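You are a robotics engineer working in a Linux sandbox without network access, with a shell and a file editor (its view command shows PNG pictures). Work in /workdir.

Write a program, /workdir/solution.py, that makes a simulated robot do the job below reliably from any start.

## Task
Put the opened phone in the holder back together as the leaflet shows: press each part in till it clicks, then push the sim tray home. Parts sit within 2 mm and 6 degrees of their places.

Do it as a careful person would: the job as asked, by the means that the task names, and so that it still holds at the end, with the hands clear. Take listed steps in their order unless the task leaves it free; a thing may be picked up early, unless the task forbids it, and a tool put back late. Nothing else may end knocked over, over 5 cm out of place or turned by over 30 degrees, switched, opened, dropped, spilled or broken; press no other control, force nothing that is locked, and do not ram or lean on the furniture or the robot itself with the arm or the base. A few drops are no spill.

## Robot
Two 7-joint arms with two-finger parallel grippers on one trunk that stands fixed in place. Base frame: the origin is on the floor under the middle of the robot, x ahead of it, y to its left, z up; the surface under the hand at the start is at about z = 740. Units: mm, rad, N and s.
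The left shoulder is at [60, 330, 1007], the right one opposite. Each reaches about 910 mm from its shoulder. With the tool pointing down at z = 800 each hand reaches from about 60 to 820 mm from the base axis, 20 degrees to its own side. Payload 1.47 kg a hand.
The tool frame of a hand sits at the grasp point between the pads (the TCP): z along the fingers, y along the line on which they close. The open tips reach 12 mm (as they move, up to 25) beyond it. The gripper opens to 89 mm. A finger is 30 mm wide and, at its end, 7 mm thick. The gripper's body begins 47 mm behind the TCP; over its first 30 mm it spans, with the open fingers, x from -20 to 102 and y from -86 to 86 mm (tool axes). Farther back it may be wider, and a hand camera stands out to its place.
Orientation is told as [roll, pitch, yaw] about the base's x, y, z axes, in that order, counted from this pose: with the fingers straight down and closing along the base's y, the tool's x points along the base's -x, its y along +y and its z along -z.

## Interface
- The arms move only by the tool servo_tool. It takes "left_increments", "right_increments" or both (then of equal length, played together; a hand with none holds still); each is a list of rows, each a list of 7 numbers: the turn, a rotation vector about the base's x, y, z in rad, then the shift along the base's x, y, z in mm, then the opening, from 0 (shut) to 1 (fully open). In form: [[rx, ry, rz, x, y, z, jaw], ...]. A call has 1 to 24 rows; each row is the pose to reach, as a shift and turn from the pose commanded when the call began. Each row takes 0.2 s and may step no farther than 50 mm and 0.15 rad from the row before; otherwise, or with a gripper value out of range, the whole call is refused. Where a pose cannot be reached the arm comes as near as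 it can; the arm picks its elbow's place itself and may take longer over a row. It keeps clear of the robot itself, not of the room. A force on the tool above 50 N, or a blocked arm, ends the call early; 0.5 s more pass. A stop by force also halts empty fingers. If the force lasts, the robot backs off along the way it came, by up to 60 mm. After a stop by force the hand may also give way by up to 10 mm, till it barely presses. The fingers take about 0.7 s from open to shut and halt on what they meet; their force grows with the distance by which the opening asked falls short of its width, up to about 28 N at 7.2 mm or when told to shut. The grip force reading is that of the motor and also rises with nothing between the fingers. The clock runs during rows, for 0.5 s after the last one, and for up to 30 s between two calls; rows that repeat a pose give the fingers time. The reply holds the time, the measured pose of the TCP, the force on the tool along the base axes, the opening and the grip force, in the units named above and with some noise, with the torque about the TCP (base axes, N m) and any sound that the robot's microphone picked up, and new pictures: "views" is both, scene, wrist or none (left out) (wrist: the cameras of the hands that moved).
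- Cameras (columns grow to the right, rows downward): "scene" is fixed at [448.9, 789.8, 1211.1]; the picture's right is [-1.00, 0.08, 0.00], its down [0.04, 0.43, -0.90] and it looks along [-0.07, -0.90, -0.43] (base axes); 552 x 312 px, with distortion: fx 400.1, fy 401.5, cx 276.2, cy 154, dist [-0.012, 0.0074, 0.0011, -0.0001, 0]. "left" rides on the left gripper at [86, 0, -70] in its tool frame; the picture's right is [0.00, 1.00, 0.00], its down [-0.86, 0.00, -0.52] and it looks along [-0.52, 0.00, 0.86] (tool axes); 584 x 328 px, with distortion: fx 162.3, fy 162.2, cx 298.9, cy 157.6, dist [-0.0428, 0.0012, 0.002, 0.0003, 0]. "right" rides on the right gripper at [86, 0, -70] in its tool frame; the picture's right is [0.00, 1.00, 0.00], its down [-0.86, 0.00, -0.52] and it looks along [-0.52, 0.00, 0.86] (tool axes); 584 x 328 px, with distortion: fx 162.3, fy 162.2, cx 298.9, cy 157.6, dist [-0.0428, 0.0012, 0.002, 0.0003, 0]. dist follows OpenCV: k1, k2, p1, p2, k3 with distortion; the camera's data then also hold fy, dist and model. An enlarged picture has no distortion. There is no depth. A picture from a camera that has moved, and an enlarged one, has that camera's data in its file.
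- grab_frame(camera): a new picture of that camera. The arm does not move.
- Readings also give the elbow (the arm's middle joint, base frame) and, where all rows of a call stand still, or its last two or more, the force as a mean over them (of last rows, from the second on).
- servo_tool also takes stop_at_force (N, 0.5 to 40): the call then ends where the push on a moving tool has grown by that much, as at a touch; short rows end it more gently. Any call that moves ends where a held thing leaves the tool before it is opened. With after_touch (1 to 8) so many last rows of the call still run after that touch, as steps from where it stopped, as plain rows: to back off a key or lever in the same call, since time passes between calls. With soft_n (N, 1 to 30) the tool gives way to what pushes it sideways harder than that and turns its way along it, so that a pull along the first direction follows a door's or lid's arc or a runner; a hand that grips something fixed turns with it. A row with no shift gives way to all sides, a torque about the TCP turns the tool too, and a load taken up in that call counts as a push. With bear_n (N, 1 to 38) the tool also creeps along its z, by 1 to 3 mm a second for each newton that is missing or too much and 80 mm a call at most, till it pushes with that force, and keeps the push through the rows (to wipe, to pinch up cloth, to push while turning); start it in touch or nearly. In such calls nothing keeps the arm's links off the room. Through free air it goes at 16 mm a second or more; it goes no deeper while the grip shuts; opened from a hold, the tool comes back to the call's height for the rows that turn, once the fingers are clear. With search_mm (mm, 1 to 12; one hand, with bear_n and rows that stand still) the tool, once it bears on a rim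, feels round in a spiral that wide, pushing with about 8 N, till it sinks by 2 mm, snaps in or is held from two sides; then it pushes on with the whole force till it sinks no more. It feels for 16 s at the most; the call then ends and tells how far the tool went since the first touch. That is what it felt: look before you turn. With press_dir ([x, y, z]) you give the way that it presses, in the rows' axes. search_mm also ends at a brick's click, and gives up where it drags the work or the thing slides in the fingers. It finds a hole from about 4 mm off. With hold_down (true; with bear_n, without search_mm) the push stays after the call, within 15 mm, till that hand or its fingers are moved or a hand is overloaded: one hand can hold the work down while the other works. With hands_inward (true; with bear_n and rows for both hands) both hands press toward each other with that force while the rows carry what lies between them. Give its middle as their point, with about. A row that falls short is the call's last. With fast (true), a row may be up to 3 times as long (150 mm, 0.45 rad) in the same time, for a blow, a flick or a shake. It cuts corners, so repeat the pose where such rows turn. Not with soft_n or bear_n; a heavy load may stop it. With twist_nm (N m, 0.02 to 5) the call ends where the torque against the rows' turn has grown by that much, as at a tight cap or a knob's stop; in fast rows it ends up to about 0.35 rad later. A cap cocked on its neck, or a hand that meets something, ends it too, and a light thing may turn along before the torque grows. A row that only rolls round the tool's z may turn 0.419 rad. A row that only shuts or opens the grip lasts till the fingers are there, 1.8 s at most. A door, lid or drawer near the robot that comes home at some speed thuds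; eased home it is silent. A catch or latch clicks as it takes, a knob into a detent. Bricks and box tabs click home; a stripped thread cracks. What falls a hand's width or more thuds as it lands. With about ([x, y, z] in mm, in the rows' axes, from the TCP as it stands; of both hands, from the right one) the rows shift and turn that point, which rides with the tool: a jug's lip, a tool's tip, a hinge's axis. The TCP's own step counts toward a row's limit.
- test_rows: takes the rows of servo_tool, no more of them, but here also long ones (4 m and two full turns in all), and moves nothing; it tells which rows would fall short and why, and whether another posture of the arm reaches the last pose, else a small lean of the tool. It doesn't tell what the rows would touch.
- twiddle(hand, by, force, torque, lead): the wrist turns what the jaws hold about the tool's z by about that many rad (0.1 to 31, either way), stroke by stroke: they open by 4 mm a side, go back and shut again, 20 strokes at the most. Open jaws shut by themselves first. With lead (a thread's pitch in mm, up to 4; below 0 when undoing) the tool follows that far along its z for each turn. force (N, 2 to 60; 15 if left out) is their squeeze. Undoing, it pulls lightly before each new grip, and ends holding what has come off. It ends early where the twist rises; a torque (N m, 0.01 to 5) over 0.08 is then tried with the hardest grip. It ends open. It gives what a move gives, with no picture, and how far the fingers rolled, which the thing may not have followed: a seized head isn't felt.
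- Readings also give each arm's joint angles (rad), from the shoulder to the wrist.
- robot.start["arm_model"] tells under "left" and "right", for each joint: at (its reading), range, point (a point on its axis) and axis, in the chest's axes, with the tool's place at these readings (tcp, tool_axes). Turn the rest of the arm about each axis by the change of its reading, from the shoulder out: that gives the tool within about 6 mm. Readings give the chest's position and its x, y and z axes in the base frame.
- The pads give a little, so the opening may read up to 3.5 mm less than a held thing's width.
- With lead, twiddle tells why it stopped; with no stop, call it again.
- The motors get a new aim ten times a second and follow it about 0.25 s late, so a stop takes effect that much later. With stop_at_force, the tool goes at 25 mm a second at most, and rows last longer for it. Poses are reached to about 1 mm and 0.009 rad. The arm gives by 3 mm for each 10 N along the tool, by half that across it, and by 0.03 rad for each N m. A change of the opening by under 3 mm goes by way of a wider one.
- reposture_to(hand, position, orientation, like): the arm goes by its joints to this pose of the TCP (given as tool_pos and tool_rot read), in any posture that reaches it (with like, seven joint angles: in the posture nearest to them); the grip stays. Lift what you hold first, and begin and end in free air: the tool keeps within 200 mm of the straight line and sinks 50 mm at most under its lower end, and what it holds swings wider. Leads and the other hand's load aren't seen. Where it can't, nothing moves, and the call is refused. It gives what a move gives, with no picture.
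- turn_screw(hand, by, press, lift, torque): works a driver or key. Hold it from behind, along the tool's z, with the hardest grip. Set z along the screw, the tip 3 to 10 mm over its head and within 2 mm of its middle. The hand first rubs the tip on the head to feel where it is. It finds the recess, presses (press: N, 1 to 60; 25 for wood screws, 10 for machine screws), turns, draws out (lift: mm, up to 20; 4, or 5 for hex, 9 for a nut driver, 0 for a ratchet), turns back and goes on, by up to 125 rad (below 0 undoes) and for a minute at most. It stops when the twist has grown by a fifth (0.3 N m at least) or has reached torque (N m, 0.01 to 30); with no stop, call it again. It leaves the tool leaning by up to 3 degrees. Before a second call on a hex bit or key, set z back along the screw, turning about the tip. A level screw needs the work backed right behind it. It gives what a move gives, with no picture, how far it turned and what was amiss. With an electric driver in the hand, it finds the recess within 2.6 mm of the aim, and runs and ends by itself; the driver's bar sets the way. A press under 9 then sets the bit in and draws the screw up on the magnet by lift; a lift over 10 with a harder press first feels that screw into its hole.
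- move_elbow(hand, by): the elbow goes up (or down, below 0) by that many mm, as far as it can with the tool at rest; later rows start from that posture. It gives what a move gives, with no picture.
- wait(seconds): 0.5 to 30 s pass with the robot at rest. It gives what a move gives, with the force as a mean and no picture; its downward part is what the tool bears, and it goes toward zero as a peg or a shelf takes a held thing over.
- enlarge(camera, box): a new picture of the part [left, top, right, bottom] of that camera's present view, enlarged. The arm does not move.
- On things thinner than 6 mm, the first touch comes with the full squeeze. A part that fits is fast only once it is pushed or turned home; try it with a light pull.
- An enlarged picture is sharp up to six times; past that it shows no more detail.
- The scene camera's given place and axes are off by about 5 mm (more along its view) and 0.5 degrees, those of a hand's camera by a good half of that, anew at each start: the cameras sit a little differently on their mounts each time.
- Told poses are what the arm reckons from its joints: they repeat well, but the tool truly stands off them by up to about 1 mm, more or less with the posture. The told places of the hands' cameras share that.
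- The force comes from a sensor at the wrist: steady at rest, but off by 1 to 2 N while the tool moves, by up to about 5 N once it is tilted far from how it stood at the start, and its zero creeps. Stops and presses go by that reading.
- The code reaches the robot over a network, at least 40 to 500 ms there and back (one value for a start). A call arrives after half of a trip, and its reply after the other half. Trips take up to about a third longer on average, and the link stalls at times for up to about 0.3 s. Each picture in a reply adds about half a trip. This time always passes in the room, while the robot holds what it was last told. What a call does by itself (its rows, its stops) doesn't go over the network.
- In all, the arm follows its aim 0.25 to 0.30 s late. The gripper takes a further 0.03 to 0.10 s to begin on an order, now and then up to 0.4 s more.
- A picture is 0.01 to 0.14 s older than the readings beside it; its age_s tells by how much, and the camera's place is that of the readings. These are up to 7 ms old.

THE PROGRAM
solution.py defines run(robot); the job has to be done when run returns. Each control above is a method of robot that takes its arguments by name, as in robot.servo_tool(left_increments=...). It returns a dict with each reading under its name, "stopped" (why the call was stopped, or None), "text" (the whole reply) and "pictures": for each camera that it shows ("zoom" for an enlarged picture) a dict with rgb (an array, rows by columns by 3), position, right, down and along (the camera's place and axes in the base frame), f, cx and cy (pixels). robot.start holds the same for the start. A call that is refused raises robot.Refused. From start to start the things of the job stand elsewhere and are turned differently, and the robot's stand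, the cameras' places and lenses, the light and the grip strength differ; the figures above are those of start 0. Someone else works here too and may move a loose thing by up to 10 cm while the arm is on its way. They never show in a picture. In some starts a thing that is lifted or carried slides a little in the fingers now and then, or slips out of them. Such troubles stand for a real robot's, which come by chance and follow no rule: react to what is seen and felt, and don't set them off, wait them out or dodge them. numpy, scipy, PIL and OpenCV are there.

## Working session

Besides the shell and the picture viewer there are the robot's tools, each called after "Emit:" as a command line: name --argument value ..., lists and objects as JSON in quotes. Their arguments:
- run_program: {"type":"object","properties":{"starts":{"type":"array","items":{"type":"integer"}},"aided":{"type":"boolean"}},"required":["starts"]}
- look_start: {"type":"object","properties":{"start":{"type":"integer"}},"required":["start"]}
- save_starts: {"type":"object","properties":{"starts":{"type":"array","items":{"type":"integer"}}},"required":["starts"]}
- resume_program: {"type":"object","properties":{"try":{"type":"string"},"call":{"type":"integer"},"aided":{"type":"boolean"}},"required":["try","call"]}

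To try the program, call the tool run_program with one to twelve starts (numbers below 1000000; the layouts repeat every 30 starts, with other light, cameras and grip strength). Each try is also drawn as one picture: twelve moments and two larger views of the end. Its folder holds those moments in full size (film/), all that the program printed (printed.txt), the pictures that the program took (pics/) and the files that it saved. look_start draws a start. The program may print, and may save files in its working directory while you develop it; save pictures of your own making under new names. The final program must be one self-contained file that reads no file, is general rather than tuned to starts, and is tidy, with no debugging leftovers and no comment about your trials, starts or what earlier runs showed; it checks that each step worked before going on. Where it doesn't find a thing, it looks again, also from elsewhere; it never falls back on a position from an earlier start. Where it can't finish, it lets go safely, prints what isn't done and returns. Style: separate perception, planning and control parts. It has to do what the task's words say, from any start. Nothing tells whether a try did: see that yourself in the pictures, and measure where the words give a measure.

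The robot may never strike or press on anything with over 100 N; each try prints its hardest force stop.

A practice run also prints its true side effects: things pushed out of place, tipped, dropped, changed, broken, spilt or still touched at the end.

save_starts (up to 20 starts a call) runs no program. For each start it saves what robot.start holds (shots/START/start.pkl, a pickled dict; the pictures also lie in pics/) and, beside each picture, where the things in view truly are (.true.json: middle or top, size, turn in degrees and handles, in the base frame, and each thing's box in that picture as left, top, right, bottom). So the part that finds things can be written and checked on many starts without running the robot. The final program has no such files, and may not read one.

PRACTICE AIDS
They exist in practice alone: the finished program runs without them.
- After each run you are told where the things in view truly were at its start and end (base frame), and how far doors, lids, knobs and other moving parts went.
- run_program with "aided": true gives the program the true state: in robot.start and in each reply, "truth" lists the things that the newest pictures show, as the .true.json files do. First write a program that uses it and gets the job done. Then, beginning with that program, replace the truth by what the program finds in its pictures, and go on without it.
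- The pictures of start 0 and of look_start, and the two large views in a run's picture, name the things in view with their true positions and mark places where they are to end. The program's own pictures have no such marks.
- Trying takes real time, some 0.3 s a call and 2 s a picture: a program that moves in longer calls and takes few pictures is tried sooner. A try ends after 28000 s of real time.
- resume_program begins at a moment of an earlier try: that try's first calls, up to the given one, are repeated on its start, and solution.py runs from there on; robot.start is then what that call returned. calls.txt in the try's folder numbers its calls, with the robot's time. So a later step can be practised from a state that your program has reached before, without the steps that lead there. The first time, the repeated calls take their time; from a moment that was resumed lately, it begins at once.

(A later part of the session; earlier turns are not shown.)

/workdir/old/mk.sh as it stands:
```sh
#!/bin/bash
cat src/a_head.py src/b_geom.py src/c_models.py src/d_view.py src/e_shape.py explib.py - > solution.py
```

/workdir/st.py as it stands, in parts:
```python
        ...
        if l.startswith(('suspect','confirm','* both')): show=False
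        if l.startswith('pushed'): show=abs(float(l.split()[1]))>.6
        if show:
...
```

```bash
cd /workdir; sed -i "s/if l.startswith('pushed')/if l.startswith('* overhang'): show=0.3<abs(float(l.split()[3]))<10\n        if l.startswith(('suspect','confirm','* both')): show=False\n        if l.startswith('pushed')/" st.py; python st.py 046 12; python land.py - 046
```

```text
## 046_start12
   main boar | ! stopped in row 9 (left hand): the held thing left the tool [-13.11 -63.43 -21.27 0.06 -0.01 -0.12] 44.00 [ 0.57 0.78 -
   main boar | RETRY it left the fingers
   main boar | * found [ 83.96 224.69 16.65] tilt 25 err [-1. -0. 0.] true tilt 25 105s
   main boar | * pinch 4 52.35 [ 733.04 135.56 777.72 -176.43] to [ 707.49 -110.18 772.07 -0.12]
   main boar | * pinch short by 3.70 slack 3.50
   main boar | RETRY it did not stay in the fingers
   main boar | * found [ 84.67 223.64 16.32] tilt 25 err [0. 0. 0.] true tilt 25 142s
   main boar | * pinch 4 43.84 [ 738.13 133.93 778.21 -177.36] to [ 707.49 -110.18 772.07 -0.12]
   main boar | RETRY the fingers met something on their way down
   main boar | * found [ 84.29 223.49 16.95] tilt 25 err [-0. -1. 1.] true tilt 25 174s
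   main boar | * pinch 6 52.24 [ 733.08 133.98 778.16 -175.03] to [ 707.49 -110.18 772.07 -0.12]
   main boar | * pinch short by 2.97 slack 3.50
## 046_start122
   main boar | RETRY it did not stay in the fingers
   main boar | * found [ -9.73 277.65 15.51] tilt 0 err [ 0. -0. 0.] true tilt 0 97s
   large cam | in phone large camera [ 0.7 0.1 0.5 2.1 -2.6 -4.5] s1.00 c1.00 #18
   large cam | * dragged [-0.69 -0.13 -0. ] 4.57 [-0.2 -0.8 1.3]
   earpiece | in phone earpiece [-0.2 0.4 0.4 -0.5 -0.3 -3.1] s0.87 c0.93 #34
   vibration | in phone vibration motor [-2.2 -0.4 -0. -0.1 4.7 -2.4] s0.95 c0.87 #40
   vibration | * dragged [ 2.17 0.41 -0. ] 0.00 [ 0.2 -0.1 1.7]
   battery | in phone battery [ 1.4 -0.1 -0.7 -0.2 1.1 -0.3] s0.93 c0.99 #60
   sim tray | pushed 1.33 -0.05
## 046_start128
   battery | in phone battery [ 1.5 -0.4 -0.8 -0.5 2. -0.6] s0.85 c0.99 #52
   battery | * dragged [-1.5 0.39 -0. ] 0.54 [ 1.2 -0.5 2.7]
   ribbon | in phone ribbon [ 0.1 0.5 0.1 1.6 -0.4 -4.1] s0.87 c0.99 #61
   ribbon | * dragged [-0.14 -0.54 -0. ] 3.97 [0.7 0.8 2.5]
   ribbon | in phone ribbon [-0.2 0.1 -0.1 0.2 0.4 -3.9] s0.85 c0.99 #63
   shield | in hand shield [-0.5 -1. 0.3 -0.6 -0.5 -0.3] s0.49 c0.99 #68
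   sim tray | pushed 11.47 1.37
## 046_start129
   vibration | in phone vibration motor [ 3.2 -1.1 0. -0.5 -4. -6.1] s0.72 c0.88 #33
   vibration | * dragged [-3.17 1.05 -0. ] -0.00 [ 0.6 -0.3 1.6]
   vibration | in phone vibration motor [ 2.7 -0.1 0. 0.4 -4.8 4.4] s0.86 c0.87 #34
   vibration | * dragged [-2.73 0.36 -0. ] 0.00 [0.3 0.2 1.3]
   battery | in phone battery [ 1.4 0.2 -0.5 -0.3 2.5 -0.5] s0.89 c1.00 #54
   ribbon | in hand ribbon [-3.8 -0. 0.2 -6.6 -1.8 0.3] s0.65 c0.70 #59
   ribbon | in phone ribbon [ 3.7 -0. -0.2 -0.4 0.4 0.9] s0.90 c1.00 #61
   ribbon | * dragged [-3.74 0.05 -0. ] -0.88 [0.8 0.9 2.7]
   shield | in hand shield [-0.2 -0.8 0.8 -2.6 0.5 0. ] s0.50 c1.00 #68
   sim tray | pushed -0.95 -0.16
## 046_start130
   small cam | in phone small camera [ 0.3 0.2 0. 0.1 0.2 -3.2] s0.99 c0.93 #20
   vibration | in phone vibration motor [-2.6 -0.1 -0. -0.1 5.2 -4.5] s0.92 c0.85 #33
   vibration | * dragged [ 2.64 0.07 -0. ] 0.00 [0.7 0.5 2.3]
   charging  | in hand charging board [ 0.3 2.4 -0.1 0.7 0.5 -0.9] s0.48 c0.68 #39
   sim tray | pushed 0.68 0.15
## 046_start138
   vibration | in phone vibration motor [ 3.4 -0.3 -0. 0. -14.4 3. ] s0.88 c0.91 #33
   vibration | * dragged [-3.4 0.32 -0. ] 0.00 [0.9 0.1 1.7]
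   vibration | in phone vibration motor [ 3.3 0.1 0. -0.2 -5.2 3.3] s0.93 c0.90 #34
   vibration | * dragged [-3.29 -0.23 -0. ] -0.00 [1. 0.6 1.2]
   ribbon | in phone ribbon [ 0.5 -0.1 0.1 -0.6 -0.4 3.5] s0.95 c1.00 #61
   ribbon | * dragged [-0.48 0.09 -0. ] -3.54 [0.9 1. 2.7]
   ribbon | in phone ribbon [-0.4 0.1 -0.1 0.9 0.2 3.4] s0.96 c1.00 #63
## 046_start140
   cover | approach cover [-0.2 0. 0.3 0. -0.1 -0.4] s0.50 c0.71 [0.25 0.2 0.26] #70
   sim tray | pushed 1.05 -0.27
## 046_start142
   small cam | in phone small camera [ 0.4 0.3 0.1 0.2 -0.1 -2.8] s0.99 c0.93 #20
   earpiece | in phone earpiece [-3.7 0.1 -0.6 -4.4 1.7 -3.4] s0.78 c0.96 #27
   earpiece | * dragged [ 3.69 -0.14 -0. ] 3.40 [-1.2 0.2 3.1]
   earpiece | press 9 2.78 1
   earpiece | RETRY it does not click
   earpiece | * dragged [ 1.07 0.19 -0. ] -0.55 [-1.3 0.1 2.2]
   earpiece | * dragged [ 0.86 -0.17 -0. ] 0.68 [-1.1 -0.3 2. ]
   earpiece | * dragged [ 0.83 -0.22 -0. ] 0.37 [-1.1 0.4 2.1]
   earpiece | in phone earpiece [-0.5 -0.3 -0.6 -6.6 -0.5 -6.1] s0.74 c0.96 #37
   earpiece | * dragged [ 0.51 0.2 -0. ] 6.07 [-0.8 0.1 1.8]
   earpiece | press 9 2.32 1
   earpiece | press 15 2.22 1
## 046_start143
    | survey phone [ 604. -148.3 770.2 -0.5] s0.45 c0.93
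   vibration | in phone vibration motor [-2.1 -0.2 0. 0.1 4.6 -1.5] s0.94 c0.85 #33
   vibration | * dragged [ 2.14 0.2 -0. ] 0.00 [-1. 0.3 1.1]
## 046_start146
   battery | in phone battery [ 1.4 -0.1 -0.8 -0.1 1.1 -0.4] s0.92 c0.99 #52
   sim tray | pushed -0.84 0.33
large camera     n10 drop 6.0(0.7) u 0.6(0.2) v 0.2(0.2) yaw -1.0(1.4) worst 1.0
small camera     n10 drop 6.8(0.6) u 0.5(0.2) v 0.1(0.1) yaw -0.7(1.4) worst 0.9
earpiece         n10 drop 6.4(0.8) u -0.3(1.2) v 0.1(0.3) yaw -0.9(1.6) worst 3.7
vibration motor  n10 drop 7.1(1.4) u 0.2(2.0) v -0.1(0.5) yaw -1.1(4.6) worst 3.4
charging board   n10 drop 9.0(0.5) u 0.1(0.3) v -0.1(0.3) yaw -0.1(0.5) worst 0.7
loudspeaker      n 9 drop 6.7(1.0) u 0.1(0.3) v -0.2(0.4) yaw 0.0(0.9) worst 1.0
battery          n 9 drop 6.8(0.4) u 1.2(0.2) v -0.1(0.2) yaw -0.2(0.2) worst 1.6
ribbon           n10 drop 2.9(0.8) u 0.6(1.0) v 0.1(0.3) yaw 0.4(1.9) worst 3.7
cover            n10 drop 2.7(1.3) u -0.3(0.4) v -0.5(0.4) yaw -0.1(0.2) worst 1.2
main board       n 9 drop 5.1(1.7) u 0.0(0.3) v 0.2(0.1) yaw -0.0(0.4) worst 0.6
shield           n 9 drop 5.9(0.7) u -0.7(0.3) v 0.0(0.3) yaw -0.1(0.6) worst 1.1
```

```bash
cd /workdir; ls; ls src; wc -l src/*; cat final.py; cat mk.sh
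```

```text
Run042: ribbon sometimes turns 10 deg at release and STILL CLICKS (must verify pose after the click); finger drag holds torsion (rotate the finger to rotate the part)
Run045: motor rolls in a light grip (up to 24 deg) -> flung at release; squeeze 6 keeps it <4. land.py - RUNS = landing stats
core_dev.py
devlib.py
dg.sh
ed.py
ex.py
explib.py
final.py
land.py
lz.py
mk.sh
mont.py
old
part.sh
pics
runs
sh.py
shots
solution.py
src
st.py
start0
t1.py
t2.py
t3.py
t4.py
t5.py
t6.py
t7.py
t8.py
tail_drop.py
tail_flat.py
tail_full.py
tail_m.py
tail_t.py
tail_x.py
a_head.py
b_geom.py
c_models.py
d_view.py
e_shape.py
f_locate.py
g_plan.py
h_arm.py
i_job.py
j_fit.py
k_run.py
   15 src/a_head.py
   66 src/b_geom.py
   94 src/c_models.py
   64 src/d_view.py
  189 src/e_shape.py
  146 src/f_locate.py
  341 src/g_plan.py
  177 src/h_arm.py
  263 src/i_job.py
  371 src/j_fit.py
   31 src/k_run.py
 1757 total
"""Builds solution.py from src/ without the development notes."""
import ast, glob, re
text = "".join(open(f).read() for f in sorted(glob.glob("src/[a-y]_*.py")))
text = text.replace(' * at(*MISS.pop(self.part.name, ()))', '')
text = text.replace('MISS = {}\n\n\ndef note(*words):\n    pass\n\n\n', '\n')
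tree, lines, drop = ast.parse(text), text.split("\n"), set()
def is_note(n): return isinstance(n, ast.Expr) and isinstance(n.value, ast.Call) and getattr(n.value.func, "id", "") == "note"
for n in ast.walk(tree):
    if is_note(n) or isinstance(n, ast.If) and not n.orelse and all(map(is_note, n.body)):
        drop |= set(range(n.lineno - 1, n.end_lineno))
text = "\n".join(l for i, l in enumerate(lines) if i not in drop)
text = re.sub(r"\n{4,}", "\n\n\n", text)
ast.parse(text)
assert "note(" not in text and "MISS" not in text
open("solution.py", "w").write(text)
print(len(text.split("\n")), "lines; long:", [i + 1 for i, l in enumerate(text.split("\n")) if len(l) > 120])
#!/bin/bash
cat src/[a-y]_*.py devlib.py - > solution.py
```

```bash
cd /workdir; cat src/a_head.py src/b_geom.py src/c_models.py src/d_view.py src/e_shape.py
```

```text
"""Refit the opened phone: find each part, set it in its place, press it till it clicks, push the sim tray home.

Units are mm, rad and N. The phone, the mats and the parts each have a frame of their own: u points to the phone's top
end, v to its left and z up, from the phone's floor or from the thing's underside. A hand's frame sits at its TCP, with
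z up when the fingers point down, y along their closing line, and the camera on the -x side.
"""
import copy
from collections import namedtuple
from contextlib import suppress
from itertools import islice, product

import cv2
import numpy as np
from scipy.optimize import least_squares
from scipy.spatial.transform import Rotation


# ---------------------------------------------------------------------------------------------------------------------
# Geometry
# ---------------------------------------------------------------------------------------------------------------------

QUARTER = np.pi / 2


def wrap(angle, period=2 * np.pi):
    return (angle + period / 2) % period - period / 2


def turn(yaw):
    c, s = np.cos(yaw), np.sin(yaw)
    return np.array([[c, -s, 0], [s, c, 0], [0, 0, 1]])


class Frame:
    """A rigid pose. `a * b` is the pose b, given in the frame a."""

    def __init__(self, origin, axes):
        self.origin, self.axes = np.array(origin, float), np.array(axes, float)

    def __mul__(self, inner):
        return Frame(self.place(inner.origin), self.axes @ inner.axes)

    def inverse(self):
        return Frame(-self.origin @ self.axes, self.axes.T)

    def place(self, points):
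        """Points of this frame in the outer frame."""
        return np.asarray(points, float) @ self.axes.T + self.origin

    def read(self, points):
        """Points of the outer frame in this frame."""
        return (np.asarray(points, float) - self.origin) @ self.axes

    def shifted(self, shift):
        return Frame(self.origin + shift, self.axes)

    def raised(self, height):
        return self.shifted([0, 0, height])

    def nudged(self, step):
        """Shifted by step[:3] and turned by the rotation vector step[3:], both in its own axes."""
        return self * Frame(step[:3], cv2.Rodrigues(np.array(step[3:], float))[0])

    def step_to(self, other):
        """The step by which `nudged` leads to the other pose."""
        return np.append(self.read(other.origin), Rotation.from_matrix(self.axes.T @ other.axes).as_rotvec())

    def levelled(self):
        return at(*self.origin, self.yaw)

    @property
    def yaw(self):
        return np.arctan2(self.axes[1, 0] - self.axes[0, 1], self.axes[0, 0] + self.axes[1, 1])

    @property
    def tilt(self):
        return np.arccos(np.clip(self.axes[2, 2], -1, 1))


def at(x=0.0, y=0.0, z=0.0, yaw=0.0, pitch=0.0, roll=0.0):
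    return Frame([x, y, z], Rotation.from_euler("xyz", [roll, pitch, yaw]).as_matrix())


# ---------------------------------------------------------------------------------------------------------------------
# The phone, the mats and the parts
# ---------------------------------------------------------------------------------------------------------------------

Slab = namedtuple("Slab", "u v length width corner bottom top colour")

SILVER, BLACK, WHITE, COPPER = (185, 176, 170), (50, 50, 53), (240, 235, 238), (200, 128, 98)
TEAL, SLATE, BLUE, GREY = (75, 160, 162), (70, 70, 72), (70, 140, 205), (150, 148, 152)
NAVY = (60, 68, 90)

LOOKS = {
    "main board": [
        (0, 0, 33, 46, 1, 0, 1, (52, 100, 68)), (3.6, 11.5, 21.5, 19.1, 0, 1.1, 2.05, SILVER),
        (5.3, -11, 18.6, 20, 0, 1.1, 2.05, SILVER), (5, -9.5, 10.1, 11.1, 0, 2.15, 2.15, COPPER),
        (-13.4, 14.4, 2.55, 9.3, 0, 1.35, 1.35, SILVER), (-13.4, -12.05, 2.2, 7.35, 0, 1.35, 1.35, SILVER)],
    "large camera": [
        (0, 0, 14.9, 14.9, 0.3, 0, 3.9, SILVER), (0, 0, 12, 12, 6, 4.2, 4.9, BLACK),
        (0, 0, 4.2, 4.2, 2.1, 5.15, 5.15, SILVER), (0, 0, 3, 3, 1.5, 5.15, 5.15, BLACK)],
    "small camera": [
        (0, 0, 11.9, 11.9, 0.3, 0, 3.6, (195, 150, 75)), (0, 0, 9.6, 9.6, 4.8, 3.85, 4.5, BLACK),
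        (0, 0, 3.4, 3.4, 1.7, 4.75, 4.75, SILVER), (0, 0, 2.4, 2.4, 1.2, 4.75, 4.75, BLACK)],
    "earpiece": [(0, 0, 7, 16, 0.3, 0, 3.15, BLACK), (0, 0, 3.8, 12.2, 1.9, 3.5, 3.5, COPPER)],
    "vibration motor": [(0, 0, 10, 10, 5, 0, 3, (150, 140, 140)), (0, 0, 8.1, 8.1, 4.05, 3.6, 3.6, (210, 62, 60))],
    "charging board": [
        (0, 0, 18, 30, 1, 0, 1.1, (62, 82, 128)), (-3, 8, 8.1, 10.1, 0, 1.3, 3.1, SILVER),
        (-5.3, -4.55, 7.3, 8.7, 0.8, 1.7, 3.75, SILVER), (5.5, 0, 3.7, 9.9, 0, 1.2, 3.3, BLACK),
        (5.5, 0, 2.55, 8.4, 0, 3.4, 3.4, SILVER)],
    "loudspeaker": [
        (0, 0, 18, 20, 0.8, 0, 3.95, (62, 63, 68)), (2.4, 0, 9.2, 14.1, 1.5, 4.5, 4.5, SILVER),
        (-6.5, 0, 3.15, 14.15, 0, 4.5, 4.5, WHITE)],
    "battery": [
        (0, 0, 77.6, 57.8, 0.5, 0, 3.5, (185, 180, 180)), (36.4, 0, 4.8, 57.6, 0, 4.2, 4.2, (215, 168, 45)),
        (36, -22.1, 6, 6, 0, 4.3, 4.3, BLACK)],
    "ribbon": [
        (0, 0, 98.1, 12.1, 0, 0.1, 0.3, (195, 120, 60)), (46.7, 0, 4, 10.1, 0, 0.35, 0.35, SILVER),
        (-46.7, 0, 4, 10.1, 0, 0.35, 0.35, SILVER)],
    "shield": [
        (4, 0, 24, 44, 2, 0.6, 0.9, (66, 66, 70)), (-10.5, 13, 11, 18, 1, 0.6, 0.9, (66, 66, 70)),
        *[(u, v, 2.9, 2.9, 1.45, 1, 1, SILVER) for u in (13, -5) for v in (19.05, -19.6)]],
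    "cover": [(0, 0, 158, 75, 9, 0, 3, (55, 160, 165)), (56.7, 25.5, 37.3, 18, 7, 4, 4.8, BLACK)],
    "sim tray": [
        (0, 0, 15, 27.4, 1, 0, 1.35, (85, 158, 158)), (0, 5, 8.9, 12.3, 0.5, 1.35, 1.35, WHITE),
        (0, 5, 7.1, 9, 1.2, 1.35, 1.35, (202, 157, 78))],
    "battery bed": [
        (-13, 0, 66, 48, 0, 0, 0, SLATE), *[(-13, v, 54.1, 8.1, 0, 0.05, 0.05, (190, 205, 230)) for v in (17, -17)]],
    "left mat": [(0, 0, 200, 210, 8, 0, 4, BLUE)],
    "right mat": [(0, 0, 240, 230, 8, 0, 4, BLUE)],
}
LOOKS["phone"] = [(0, 0, 158, 75, 9, 0, 4.5, TEAL), (0, 0, 152, 70, 6, 4.5, 0, GREY), *LOOKS["battery bed"],
                  (47.5, -10.1, 35, 48, 0, 0, 2, SLATE), (47.5, -22, 16.3, 24, 0, 2.05, 2.05, SILVER)]

TABLE = 740.0       # about where the table's top is; the heights that matter are felt
PHONE_FLOOR = 30.2  # above the table
PHONE_BACK = -2.2   # the phone's underside, the walls of its pockets and its rim, above its floor
WALL = 1.8
RIM = 5.1
COVER_TOP = 6.8

# What the hands have to keep clear of, in the frame of the phone or of a mat.
HOLDER = [Slab(u, 0, length, width, corner, 0, top, None) for u, length, width, corner, top in (
    (0, 24, 164, 0, -22), (0, 198, 122, 0, -20), (-75, 18, 86, 0, 4), (75, 18, 86, 0, 4), (0, 158, 75, 9, RIM),
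    (0, 152, 70, 6, WALL), (-12.5, 77, 57, 0, 0))]
PEDESTAL = 0.8   # its size, as a share of its part's
LEAFLET = 190.0  # how far beyond the phone's middle the wrist may go

# side:     the hand that works the part, and so the mat that it lies on
# rest:     its pedestal, in the mat's frame
# seat:     its place, in the phone's frame
# symmetry: how many turns of it look alike
# grips:    the hand's yaw in its frame, the best first
# hold:     where the middle of the fingers' lower edge is when they grip it
# crown:    the point of its top that is felt and pressed
Part = namedtuple("Part", "name side rest seat symmetry grips hold crown")

PARTS = [  # in the leaflet's order
    Part("main board", "left", at(60, 55, 14.2), at(47.5, -10.1, 2.05), 1, (1, 0), (0, 0, -3), (1, 0, 2.1)),
    Part("large camera", "left", at(60, -15, 14.2), at(66, 25.5), 4, (0, 1), (0, 0, -1.2), (0, 0, 5.1)),
    Part("small camera", "left", at(60, -70, 14.2), at(46.5, 25.5), 4, (0, 1), (0, 0, -1.5), (0, 0, 4.75)),
    Part("earpiece", "left", at(0, -70, 14.2), at(71.5, -9), 2, (1, 0), (0, 0, -1.8), (-1.2, 0, 3.45)),
    Part("vibration motor", "left", at(-60, -70, 14.2), at(-65.5, 28), 0, (1, 0), (0, 0, -0.6), (0, -1.5, 3.6)),
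    Part("charging board", "left", at(-60, 55, 14.2), at(-65.5, 4.5), 1, (1, 0), (0, 0, -3.5), (0, 0, 3.3)),
    Part("loudspeaker", "left", at(-60, -15, 14.2), at(-65.5, -23.2), 1, (1, 0), (0, 0, -1), (0, 0, 4.5)),
    Part("battery", "right", at(58, 68, 14.2), at(-12.5, 0), 1, (0,), (0, 0, -1.8), (0, 0, 4.2)),
    Part("ribbon", "left", at(0, 35, 14.1, QUARTER), at(-13.4, 4.3, 4.2), 2, (0,), (0, 0, -0.6), (0, 0, 0.3)),
    Part("shield", "right", at(-30, 68, 14.2), at(47.5, -10.1, 4.2), 1, (0,), (4, 0, -3.5), (3, 0, 1)),
    Part("cover", "right", at(0, -52, 17.2), at(0, 0, 3.1), 1, (0,), (0, 0, -3), (0, 0, 3.7)),
    Part("sim tray", "right", at(-88, 72, 14.2), at(47.55, -23.8, 0.05), 1, (-1,), (0, -18, -6), (0, 0, 1.35)),
]
RIBBON, SHIELD, COVER, TRAY = PARTS[-4:]
UNGUIDED = RIBBON, SHIELD           # they have no pocket
SIDE = 37.5                         # half the phone's width
MOUTH = TRAY.seat * at(0, -27.4)    # the tray with its nose at the slot


# ---------------------------------------------------------------------------------------------------------------------
# Perception: pictures, shapes and how to match them
# ---------------------------------------------------------------------------------------------------------------------

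class View:
    """A picture and its camera, whose x is the picture's right, y its down and z the way it looks.

    `mount` is the step from the told camera to the true one, `white` the colour that a grey thing has in the picture.
    """

    def __init__(self, picture, mount=np.zeros(6), white=np.ones(3)):
        left, _, right = np.linalg.svd(np.stack([picture[k] for k in ("right", "down", "along")], 1))
        self.told = Frame(picture["position"], left @ right)
        self.camera = self.told.nudged(mount)
        self.focal = np.array([picture["f"], picture.get("fy", picture["f"])], float)
        self.centre = np.array([picture["cx"], picture["cy"]], float)
        self.dist = picture.get("dist")
        self.image = (picture["rgb"] / white).astype(np.float32)
        self.smooth = cv2.GaussianBlur(self.image, (0, 0), 0.8)
        self.size = np.array(self.image.shape[1::-1])

    def project(self, points, camera=None):
        local = (camera or self.camera).read(points)
        depth = np.maximum(local[..., 2], 1e-3)
        x, y = local[..., 0] / depth, local[..., 1] / depth
        if self.dist is not None:
            k1, k2, p1, p2, k3 = self.dist
            r2 = np.minimum(x * x + y * y, 6.0)
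            radial = 1 + r2 * (k1 + r2 * (k2 + r2 * k3))
            x, y = (x * radial + 2 * p1 * x * y + p2 * (r2 + 2 * x * x),
                    y * radial + 2 * p2 * x * y + p1 * (r2 + 2 * y * y))
        return np.stack([x, y], -1) * self.focal + self.centre

    def inside(self, pixels, margin=0):
        return np.all((pixels >= margin) & (pixels <= self.size - 1 - margin), axis=-1)

    def sample(self, pixels, image=None):
        """The colours at a two-dimensional array of pixels."""
        pixels = np.clip(pixels, -10, self.size + 10).astype(np.float32)
        return cv2.remap(self.smooth if image is None else image, pixels[..., 0], pixels[..., 1], cv2.INTER_CUBIC,
                         borderMode=cv2.BORDER_REPLICATE)

    def scale(self, point):
        """Pixels per mm at that point."""
        return self.focal[0] / max(self.camera.read(point)[2], 1.0)

    def plan(self, plane, count, cell):
        """The picture laid flat on a frame's xy plane, `count` cells to each side, and which of the cells it shows."""
        x, y = np.meshgrid(*[np.arange(-count, count + 1) * cell] * 2)
        pixels = self.project(plane.place(np.stack([x, y, 0 * x], -1)))
        image = cv2.GaussianBlur(self.image, (0, 0), max(0.35 * cell * self.scale(plane.origin), 0.3))
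        return self.sample(pixels, image), self.inside(pixels)

    def covers(self, frame, half, points):
        """Which points are seen through a rectangle of that half size in a frame's xy plane."""
        lens, ends = frame.read(self.camera.origin), frame.read(points)
        return np.all(abs(lens[:2] + (ends - lens)[..., :2] * lens[2] / (lens[2] - ends[..., 2:])) < half, axis=-1)

    def slide(self, pose, z):
        """The pose moved along the line of sight to the height z."""
        ray = pose.origin - self.camera.origin
        return pose.shifted(ray * (z - pose.origin[2]) / ray[2])


def tint(colours):
    """Colours without their brightness; dark ones count as nearly grey."""
    colours = np.asarray(colours, float)
    return (colours + 12) / (colours.sum(-1, keepdims=True) + 36)


def slab_at(slabs, points):
    """The uppermost slab at each point, or -1."""
    found = np.full(points.shape[:-1], -1)
    for i, s in enumerate(slabs):
        over = np.maximum(abs(points - [s.u, s.v]) - (np.array([s.length, s.width]) / 2 - s.corner), 0)
        found[np.hypot(over[..., 0], over[..., 1]) <= s.corner] = i
    return found


class Shape:
    """What a thing looks like: slabs with rounded corners, listed from the lowest up, and points along their edges."""

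    def __init__(self, slabs):
        self.slabs = [Slab(*s) for s in slabs]
        self.body, self.plain = self.slabs[0], False
        colours = np.array([s.colour for s in self.slabs], float)
        tables = []
        for i, slab in enumerate(self.slabs):
            points, normals = self.rim(slab, np.clip((slab.length + slab.width) / 30, 0.5, 2.5))
            inner, outer = (slab_at(self.slabs, points + side * normals) for side in (-0.2, 0.2))
            contrast = (colours[outer] - colours[i]) * (outer >= 0)[:, None]
            keep = (inner == i) & (outer < i) & ((outer < 0) | contrast.any(1))
            heights = np.tile([slab.bottom, slab.top], (len(points), 1))
            tables.append(np.column_stack([points, normals, heights, contrast])[keep])
        self.points, self.normals, self.heights, contrast = np.split(np.vstack(tables), [2, 4, 6], axis=1)
        self.contrast = contrast / np.maximum(np.linalg.norm(contrast, axis=1, keepdims=True), 1)
        self.radius, self.half = np.hypot(*self.points.T).max(), abs(self.points).max(0)
        spots = np.mgrid[-1:1:31j, -1:1:31j].reshape(2, -1).T * (self.half - 0.5)
        owner = slab_at(self.slabs, spots)
        self.spots = np.column_stack([spots, [self.slabs[i].top for i in owner]])[owner >= 0]
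        self.tints = tint(colours[owner[owner >= 0]])

    @staticmethod
    def rim(slab, spacing):
        """Points along a slab's outline and the outward normals there; sharp corners are left out."""
        half = np.array([slab.length, slab.width]) / 2 - slab.corner
        points, normals = [], []
        for quarter in range(4):
            normal = np.round(turn(quarter * QUARTER)[:2, 0])
            along = np.array([-normal[1], normal[0]])
            reach = abs(along) @ half
            count = int(round(2 * reach / spacing))
            for t in (np.arange(count) + 0.5) / max(count, 1) * 2 - 1:
                points.append(normal * (half + slab.corner) + along * t * max(reach - 0.2, 0))
                normals.append(normal)
            count = int(round(slab.corner * QUARTER / spacing)) if slab.corner > 0.9 else 0
            for angle in (quarter + (np.arange(count) + 0.5) / max(count, 1)) * QUARTER:
                normals.append(turn(angle)[:2, 0])
                points.append((normal + along) * half + slab.corner * normals[-1])
        return np.array(points) + [slab.u, slab.v], np.array(normals)

    @property
    def outline(self):
        return np.column_stack([self.points, self.heights[:, 1]])

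    def only(self, test):
        """The shape cut down to the points that pass a test."""
        shape, keep = copy.copy(self), test(self.outline)
        shape.spots, shape.tints = self.spots[test(self.spots)], self.tints[test(self.spots)]
        shape.points, shape.normals = self.points[keep], self.normals[keep]
        shape.heights, shape.contrast = self.heights[keep], self.contrast[keep]
        return shape

    def underside(self):
        """The shape seen from below, in its frame turned over about u. That face is plain, so its whole rim counts."""
        lowest = [s for s in self.slabs if s.bottom == self.body.bottom]
        back = Shape([s._replace(v=-s.v, bottom=-s.top, top=-s.bottom) for s in lowest])
        back.points, back.normals, back.contrast = (np.tile(a, (2, 1)) for a in (back.points, back.normals, back.contrast))
        back.heights, back.plain = np.vstack([back.heights, back.heights[:, [1, 1]]]), True
        return back

    def edges(self, eye):
        """The edge points as seen from a point of the shape's frame: a slab's foot toward the eye, else its top."""
        facing = ((eye[:2] - self.points) * self.normals).sum(1) > 0
        return np.column_stack([self.points, np.where(facing, *self.heights.T)])

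    def likeness(self, view, pose):
        """The share of the shape's top that has its colours in the picture; a plain back may also be dark grey."""
        pixels = view.project(pose.place(self.spots))
        colours, shown = view.sample(pixels[None])[0], view.inside(pixels)
        alike = np.linalg.norm(tint(colours) - self.tints, axis=1) < 0.1
        dark = (np.linalg.norm(tint(colours) - tint(BLACK), axis=1) < 0.06) & (colours.mean(1) < 95)
        return (alike | dark & self.plain)[shown].sum() / max(shown.sum(), 1)


class Trace:
    """The edges of a picture that lie within `reach` pixels of where a shape at a pose has its own."""

    def __init__(self, view, shape, pose, reach):
        points = shape.edges(pose.read(view.camera.origin))
        normals = np.column_stack([shape.normals, np.zeros(len(points))])
        pixels = view.project(pose.place(points))
        along = view.project(pose.place(points + 0.1 * np.cross([0, 0, 1], normals))) - pixels
        along /= np.maximum(np.linalg.norm(along, axis=1, keepdims=True), 1e-9)
        across = np.stack([-along[:, 1], along[:, 0]], 1)
        across *= np.sign(((view.project(pose.place(points + 0.1 * normals)) - pixels) * across).sum(1, keepdims=True))
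        steps = np.arange(-reach - 1, reach + 1.01, 0.5)
        lines = pixels[:, None] + steps[:, None] * across[:, None]
        profile = np.mean([view.sample(lines + side * along[:, None]) for side in (-1.2, 0, 1.2)], axis=0)
        change, steps = profile[:, 2:] - profile[:, :-2], steps[1:-1]
        strength = np.where(shape.contrast.any(1)[:, None], (change * shape.contrast[:, None]).sum(2),
                            np.linalg.norm(change, axis=2))
        middle = strength[:, 1:-1]
        peak = (middle >= strength[:, :-2]) & (middle > strength[:, 2:]) & (middle > 3)
        merit = np.sqrt(abs(middle)) * peak * np.exp(-0.5 * (steps[1:-1] / reach) ** 2)
        rows, edge = np.arange(len(pixels)), merit.argmax(1) + 1
        before, top, after = (strength[rows, edge + k] for k in (-1, 0, 1))
        offset = steps[edge] + np.clip((before - after) / np.minimum(before - 2 * top + after, -1e-6), -2, 2) / 4
        shown = view.inside(pixels, 3)
        found = shown & peak.any(1)
        self.view, self.points, self.across = view, points[found], across[found]
        self.pixels = (pixels + offset[:, None] * across)[found]
        self.expected = max(shown.sum(), len(points) / 3)

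    def errors(self, pose, camera=None):
        return ((self.view.project(pose.place(self.points), camera) - self.pixels) * self.across).sum(1)


Match = namedtuple("Match", "pose score colour")


def fit(views, shape, start, prior, freedom, reaches=(8, 5, 3, 3)):
    """Lay the shape's edges on those of the pictures, from the pose `start`.

    The pose is held to `prior` by the six spreads in `freedom`. The match tells the shares of edges and of colours
    that agree, in the picture where they are least.
    """
    def errors(step):
        pose = prior.nudged(step)
        return np.concatenate([trace.errors(pose) for trace in traces])

    step, freedom = prior.step_to(start), np.array(freedom, float)
    for reach in reaches:
        traces = [Trace(view, shape, prior.nudged(step), reach) for view in views]
        for _ in range(3):
            now = errors(step)
            slopes = np.stack([errors(step + d) - now for d in np.eye(6) * 1e-4], 1) * 1e4
            weights = 150 / traces[0].expected / (1 + (now / (reach / 5)) ** 2)
            step -= np.linalg.solve(slopes.T * weights @ slopes + np.diag(freedom ** -2),
                                    slopes.T * weights @ now + step / freedom ** 2)
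    pose = prior.nudged(step)
    return Match(pose, min((abs(trace.errors(pose)) < 1).sum() / trace.expected for trace in traces),
                 min(shape.likeness(view, pose) for view in views))


def best(matches):
    return max(matches, key=lambda match: match.score + match.colour / 2)


def convincing(match):
    """Whether the edges and the colours agree; a steep face mirrors the ground, so its colours count for less."""
    return match.score > 0.6 and match.colour > (0.45 if abs(match.pose.axes[2, 2]) > 0.6 else 0.2)


def search(view, shape, guess, radius, swing, count):
    """The likeliest poses of the shape within `radius` and `swing` of the guess, by how the edges run."""
    cell = max(shape.radius / 32, radius / 300, 0.3, 0.7 / view.scale(guess.origin))
    half, span = int(shape.radius / cell + 5 / cell) + 2, int(radius / cell) + 1
    level = shape.heights.mean()
    image, shown = view.plan(guess * at(z=level), span + half, cell)
    image = np.sqrt(np.maximum(image, 0))
    dx, dy = (cv2.Sobel(image, cv2.CV_32F, *order) / 8 for order in ((1, 0), (0, 1)))
    xx, xy, yy = (dx * dx).sum(2), (dx * dy).sum(2), (dy * dy).sum(2)
    grain = np.stack([xx - yy, 2 * xy], -1) * (shown / (xx + yy + 0.1))[..., None].astype(np.float32)
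    yaws = np.linspace(-swing, swing, 2 * int(np.ceil(swing * shape.radius / cell / 2.2)) + 1)
    scores = []
    for yaw in yaws:
        eye = (guess * at(yaw=yaw)).read(view.camera.origin)
        points = shape.edges(eye)
        points += (points - eye) * ((level - points[:, 2]) / (points[:, 2] - eye[2]))[:, None]
        column, row = np.clip(np.round((points @ turn(yaw).T)[:, :2] / cell).astype(int), -half, half).T + half
        angle = 2 * (np.arctan2(shape.normals[:, 1], shape.normals[:, 0]) + yaw)
        pattern = np.zeros((2 * half + 1, 2 * half + 1, 2), np.float32)
        np.add.at(pattern, (row, column), np.stack([np.cos(angle), np.sin(angle)], 1))
        scores.append(cv2.matchTemplate(grain, cv2.GaussianBlur(pattern, (0, 0), 0.7), cv2.TM_CCORR))
    scores, poses = np.array(scores), []
    for _ in range(count):
        index, row, column = np.unravel_index(scores.argmax(), scores.shape)
        poses.append(guess * at((column - span) * cell, (row - span) * cell, 0, yaws[index]))
        scores[abs(wrap(yaws - yaws[index])) < 0.5, max(row - 4, 0):row + 5, max(column - 4, 0):column + 5] = -np.inf
    return poses
```

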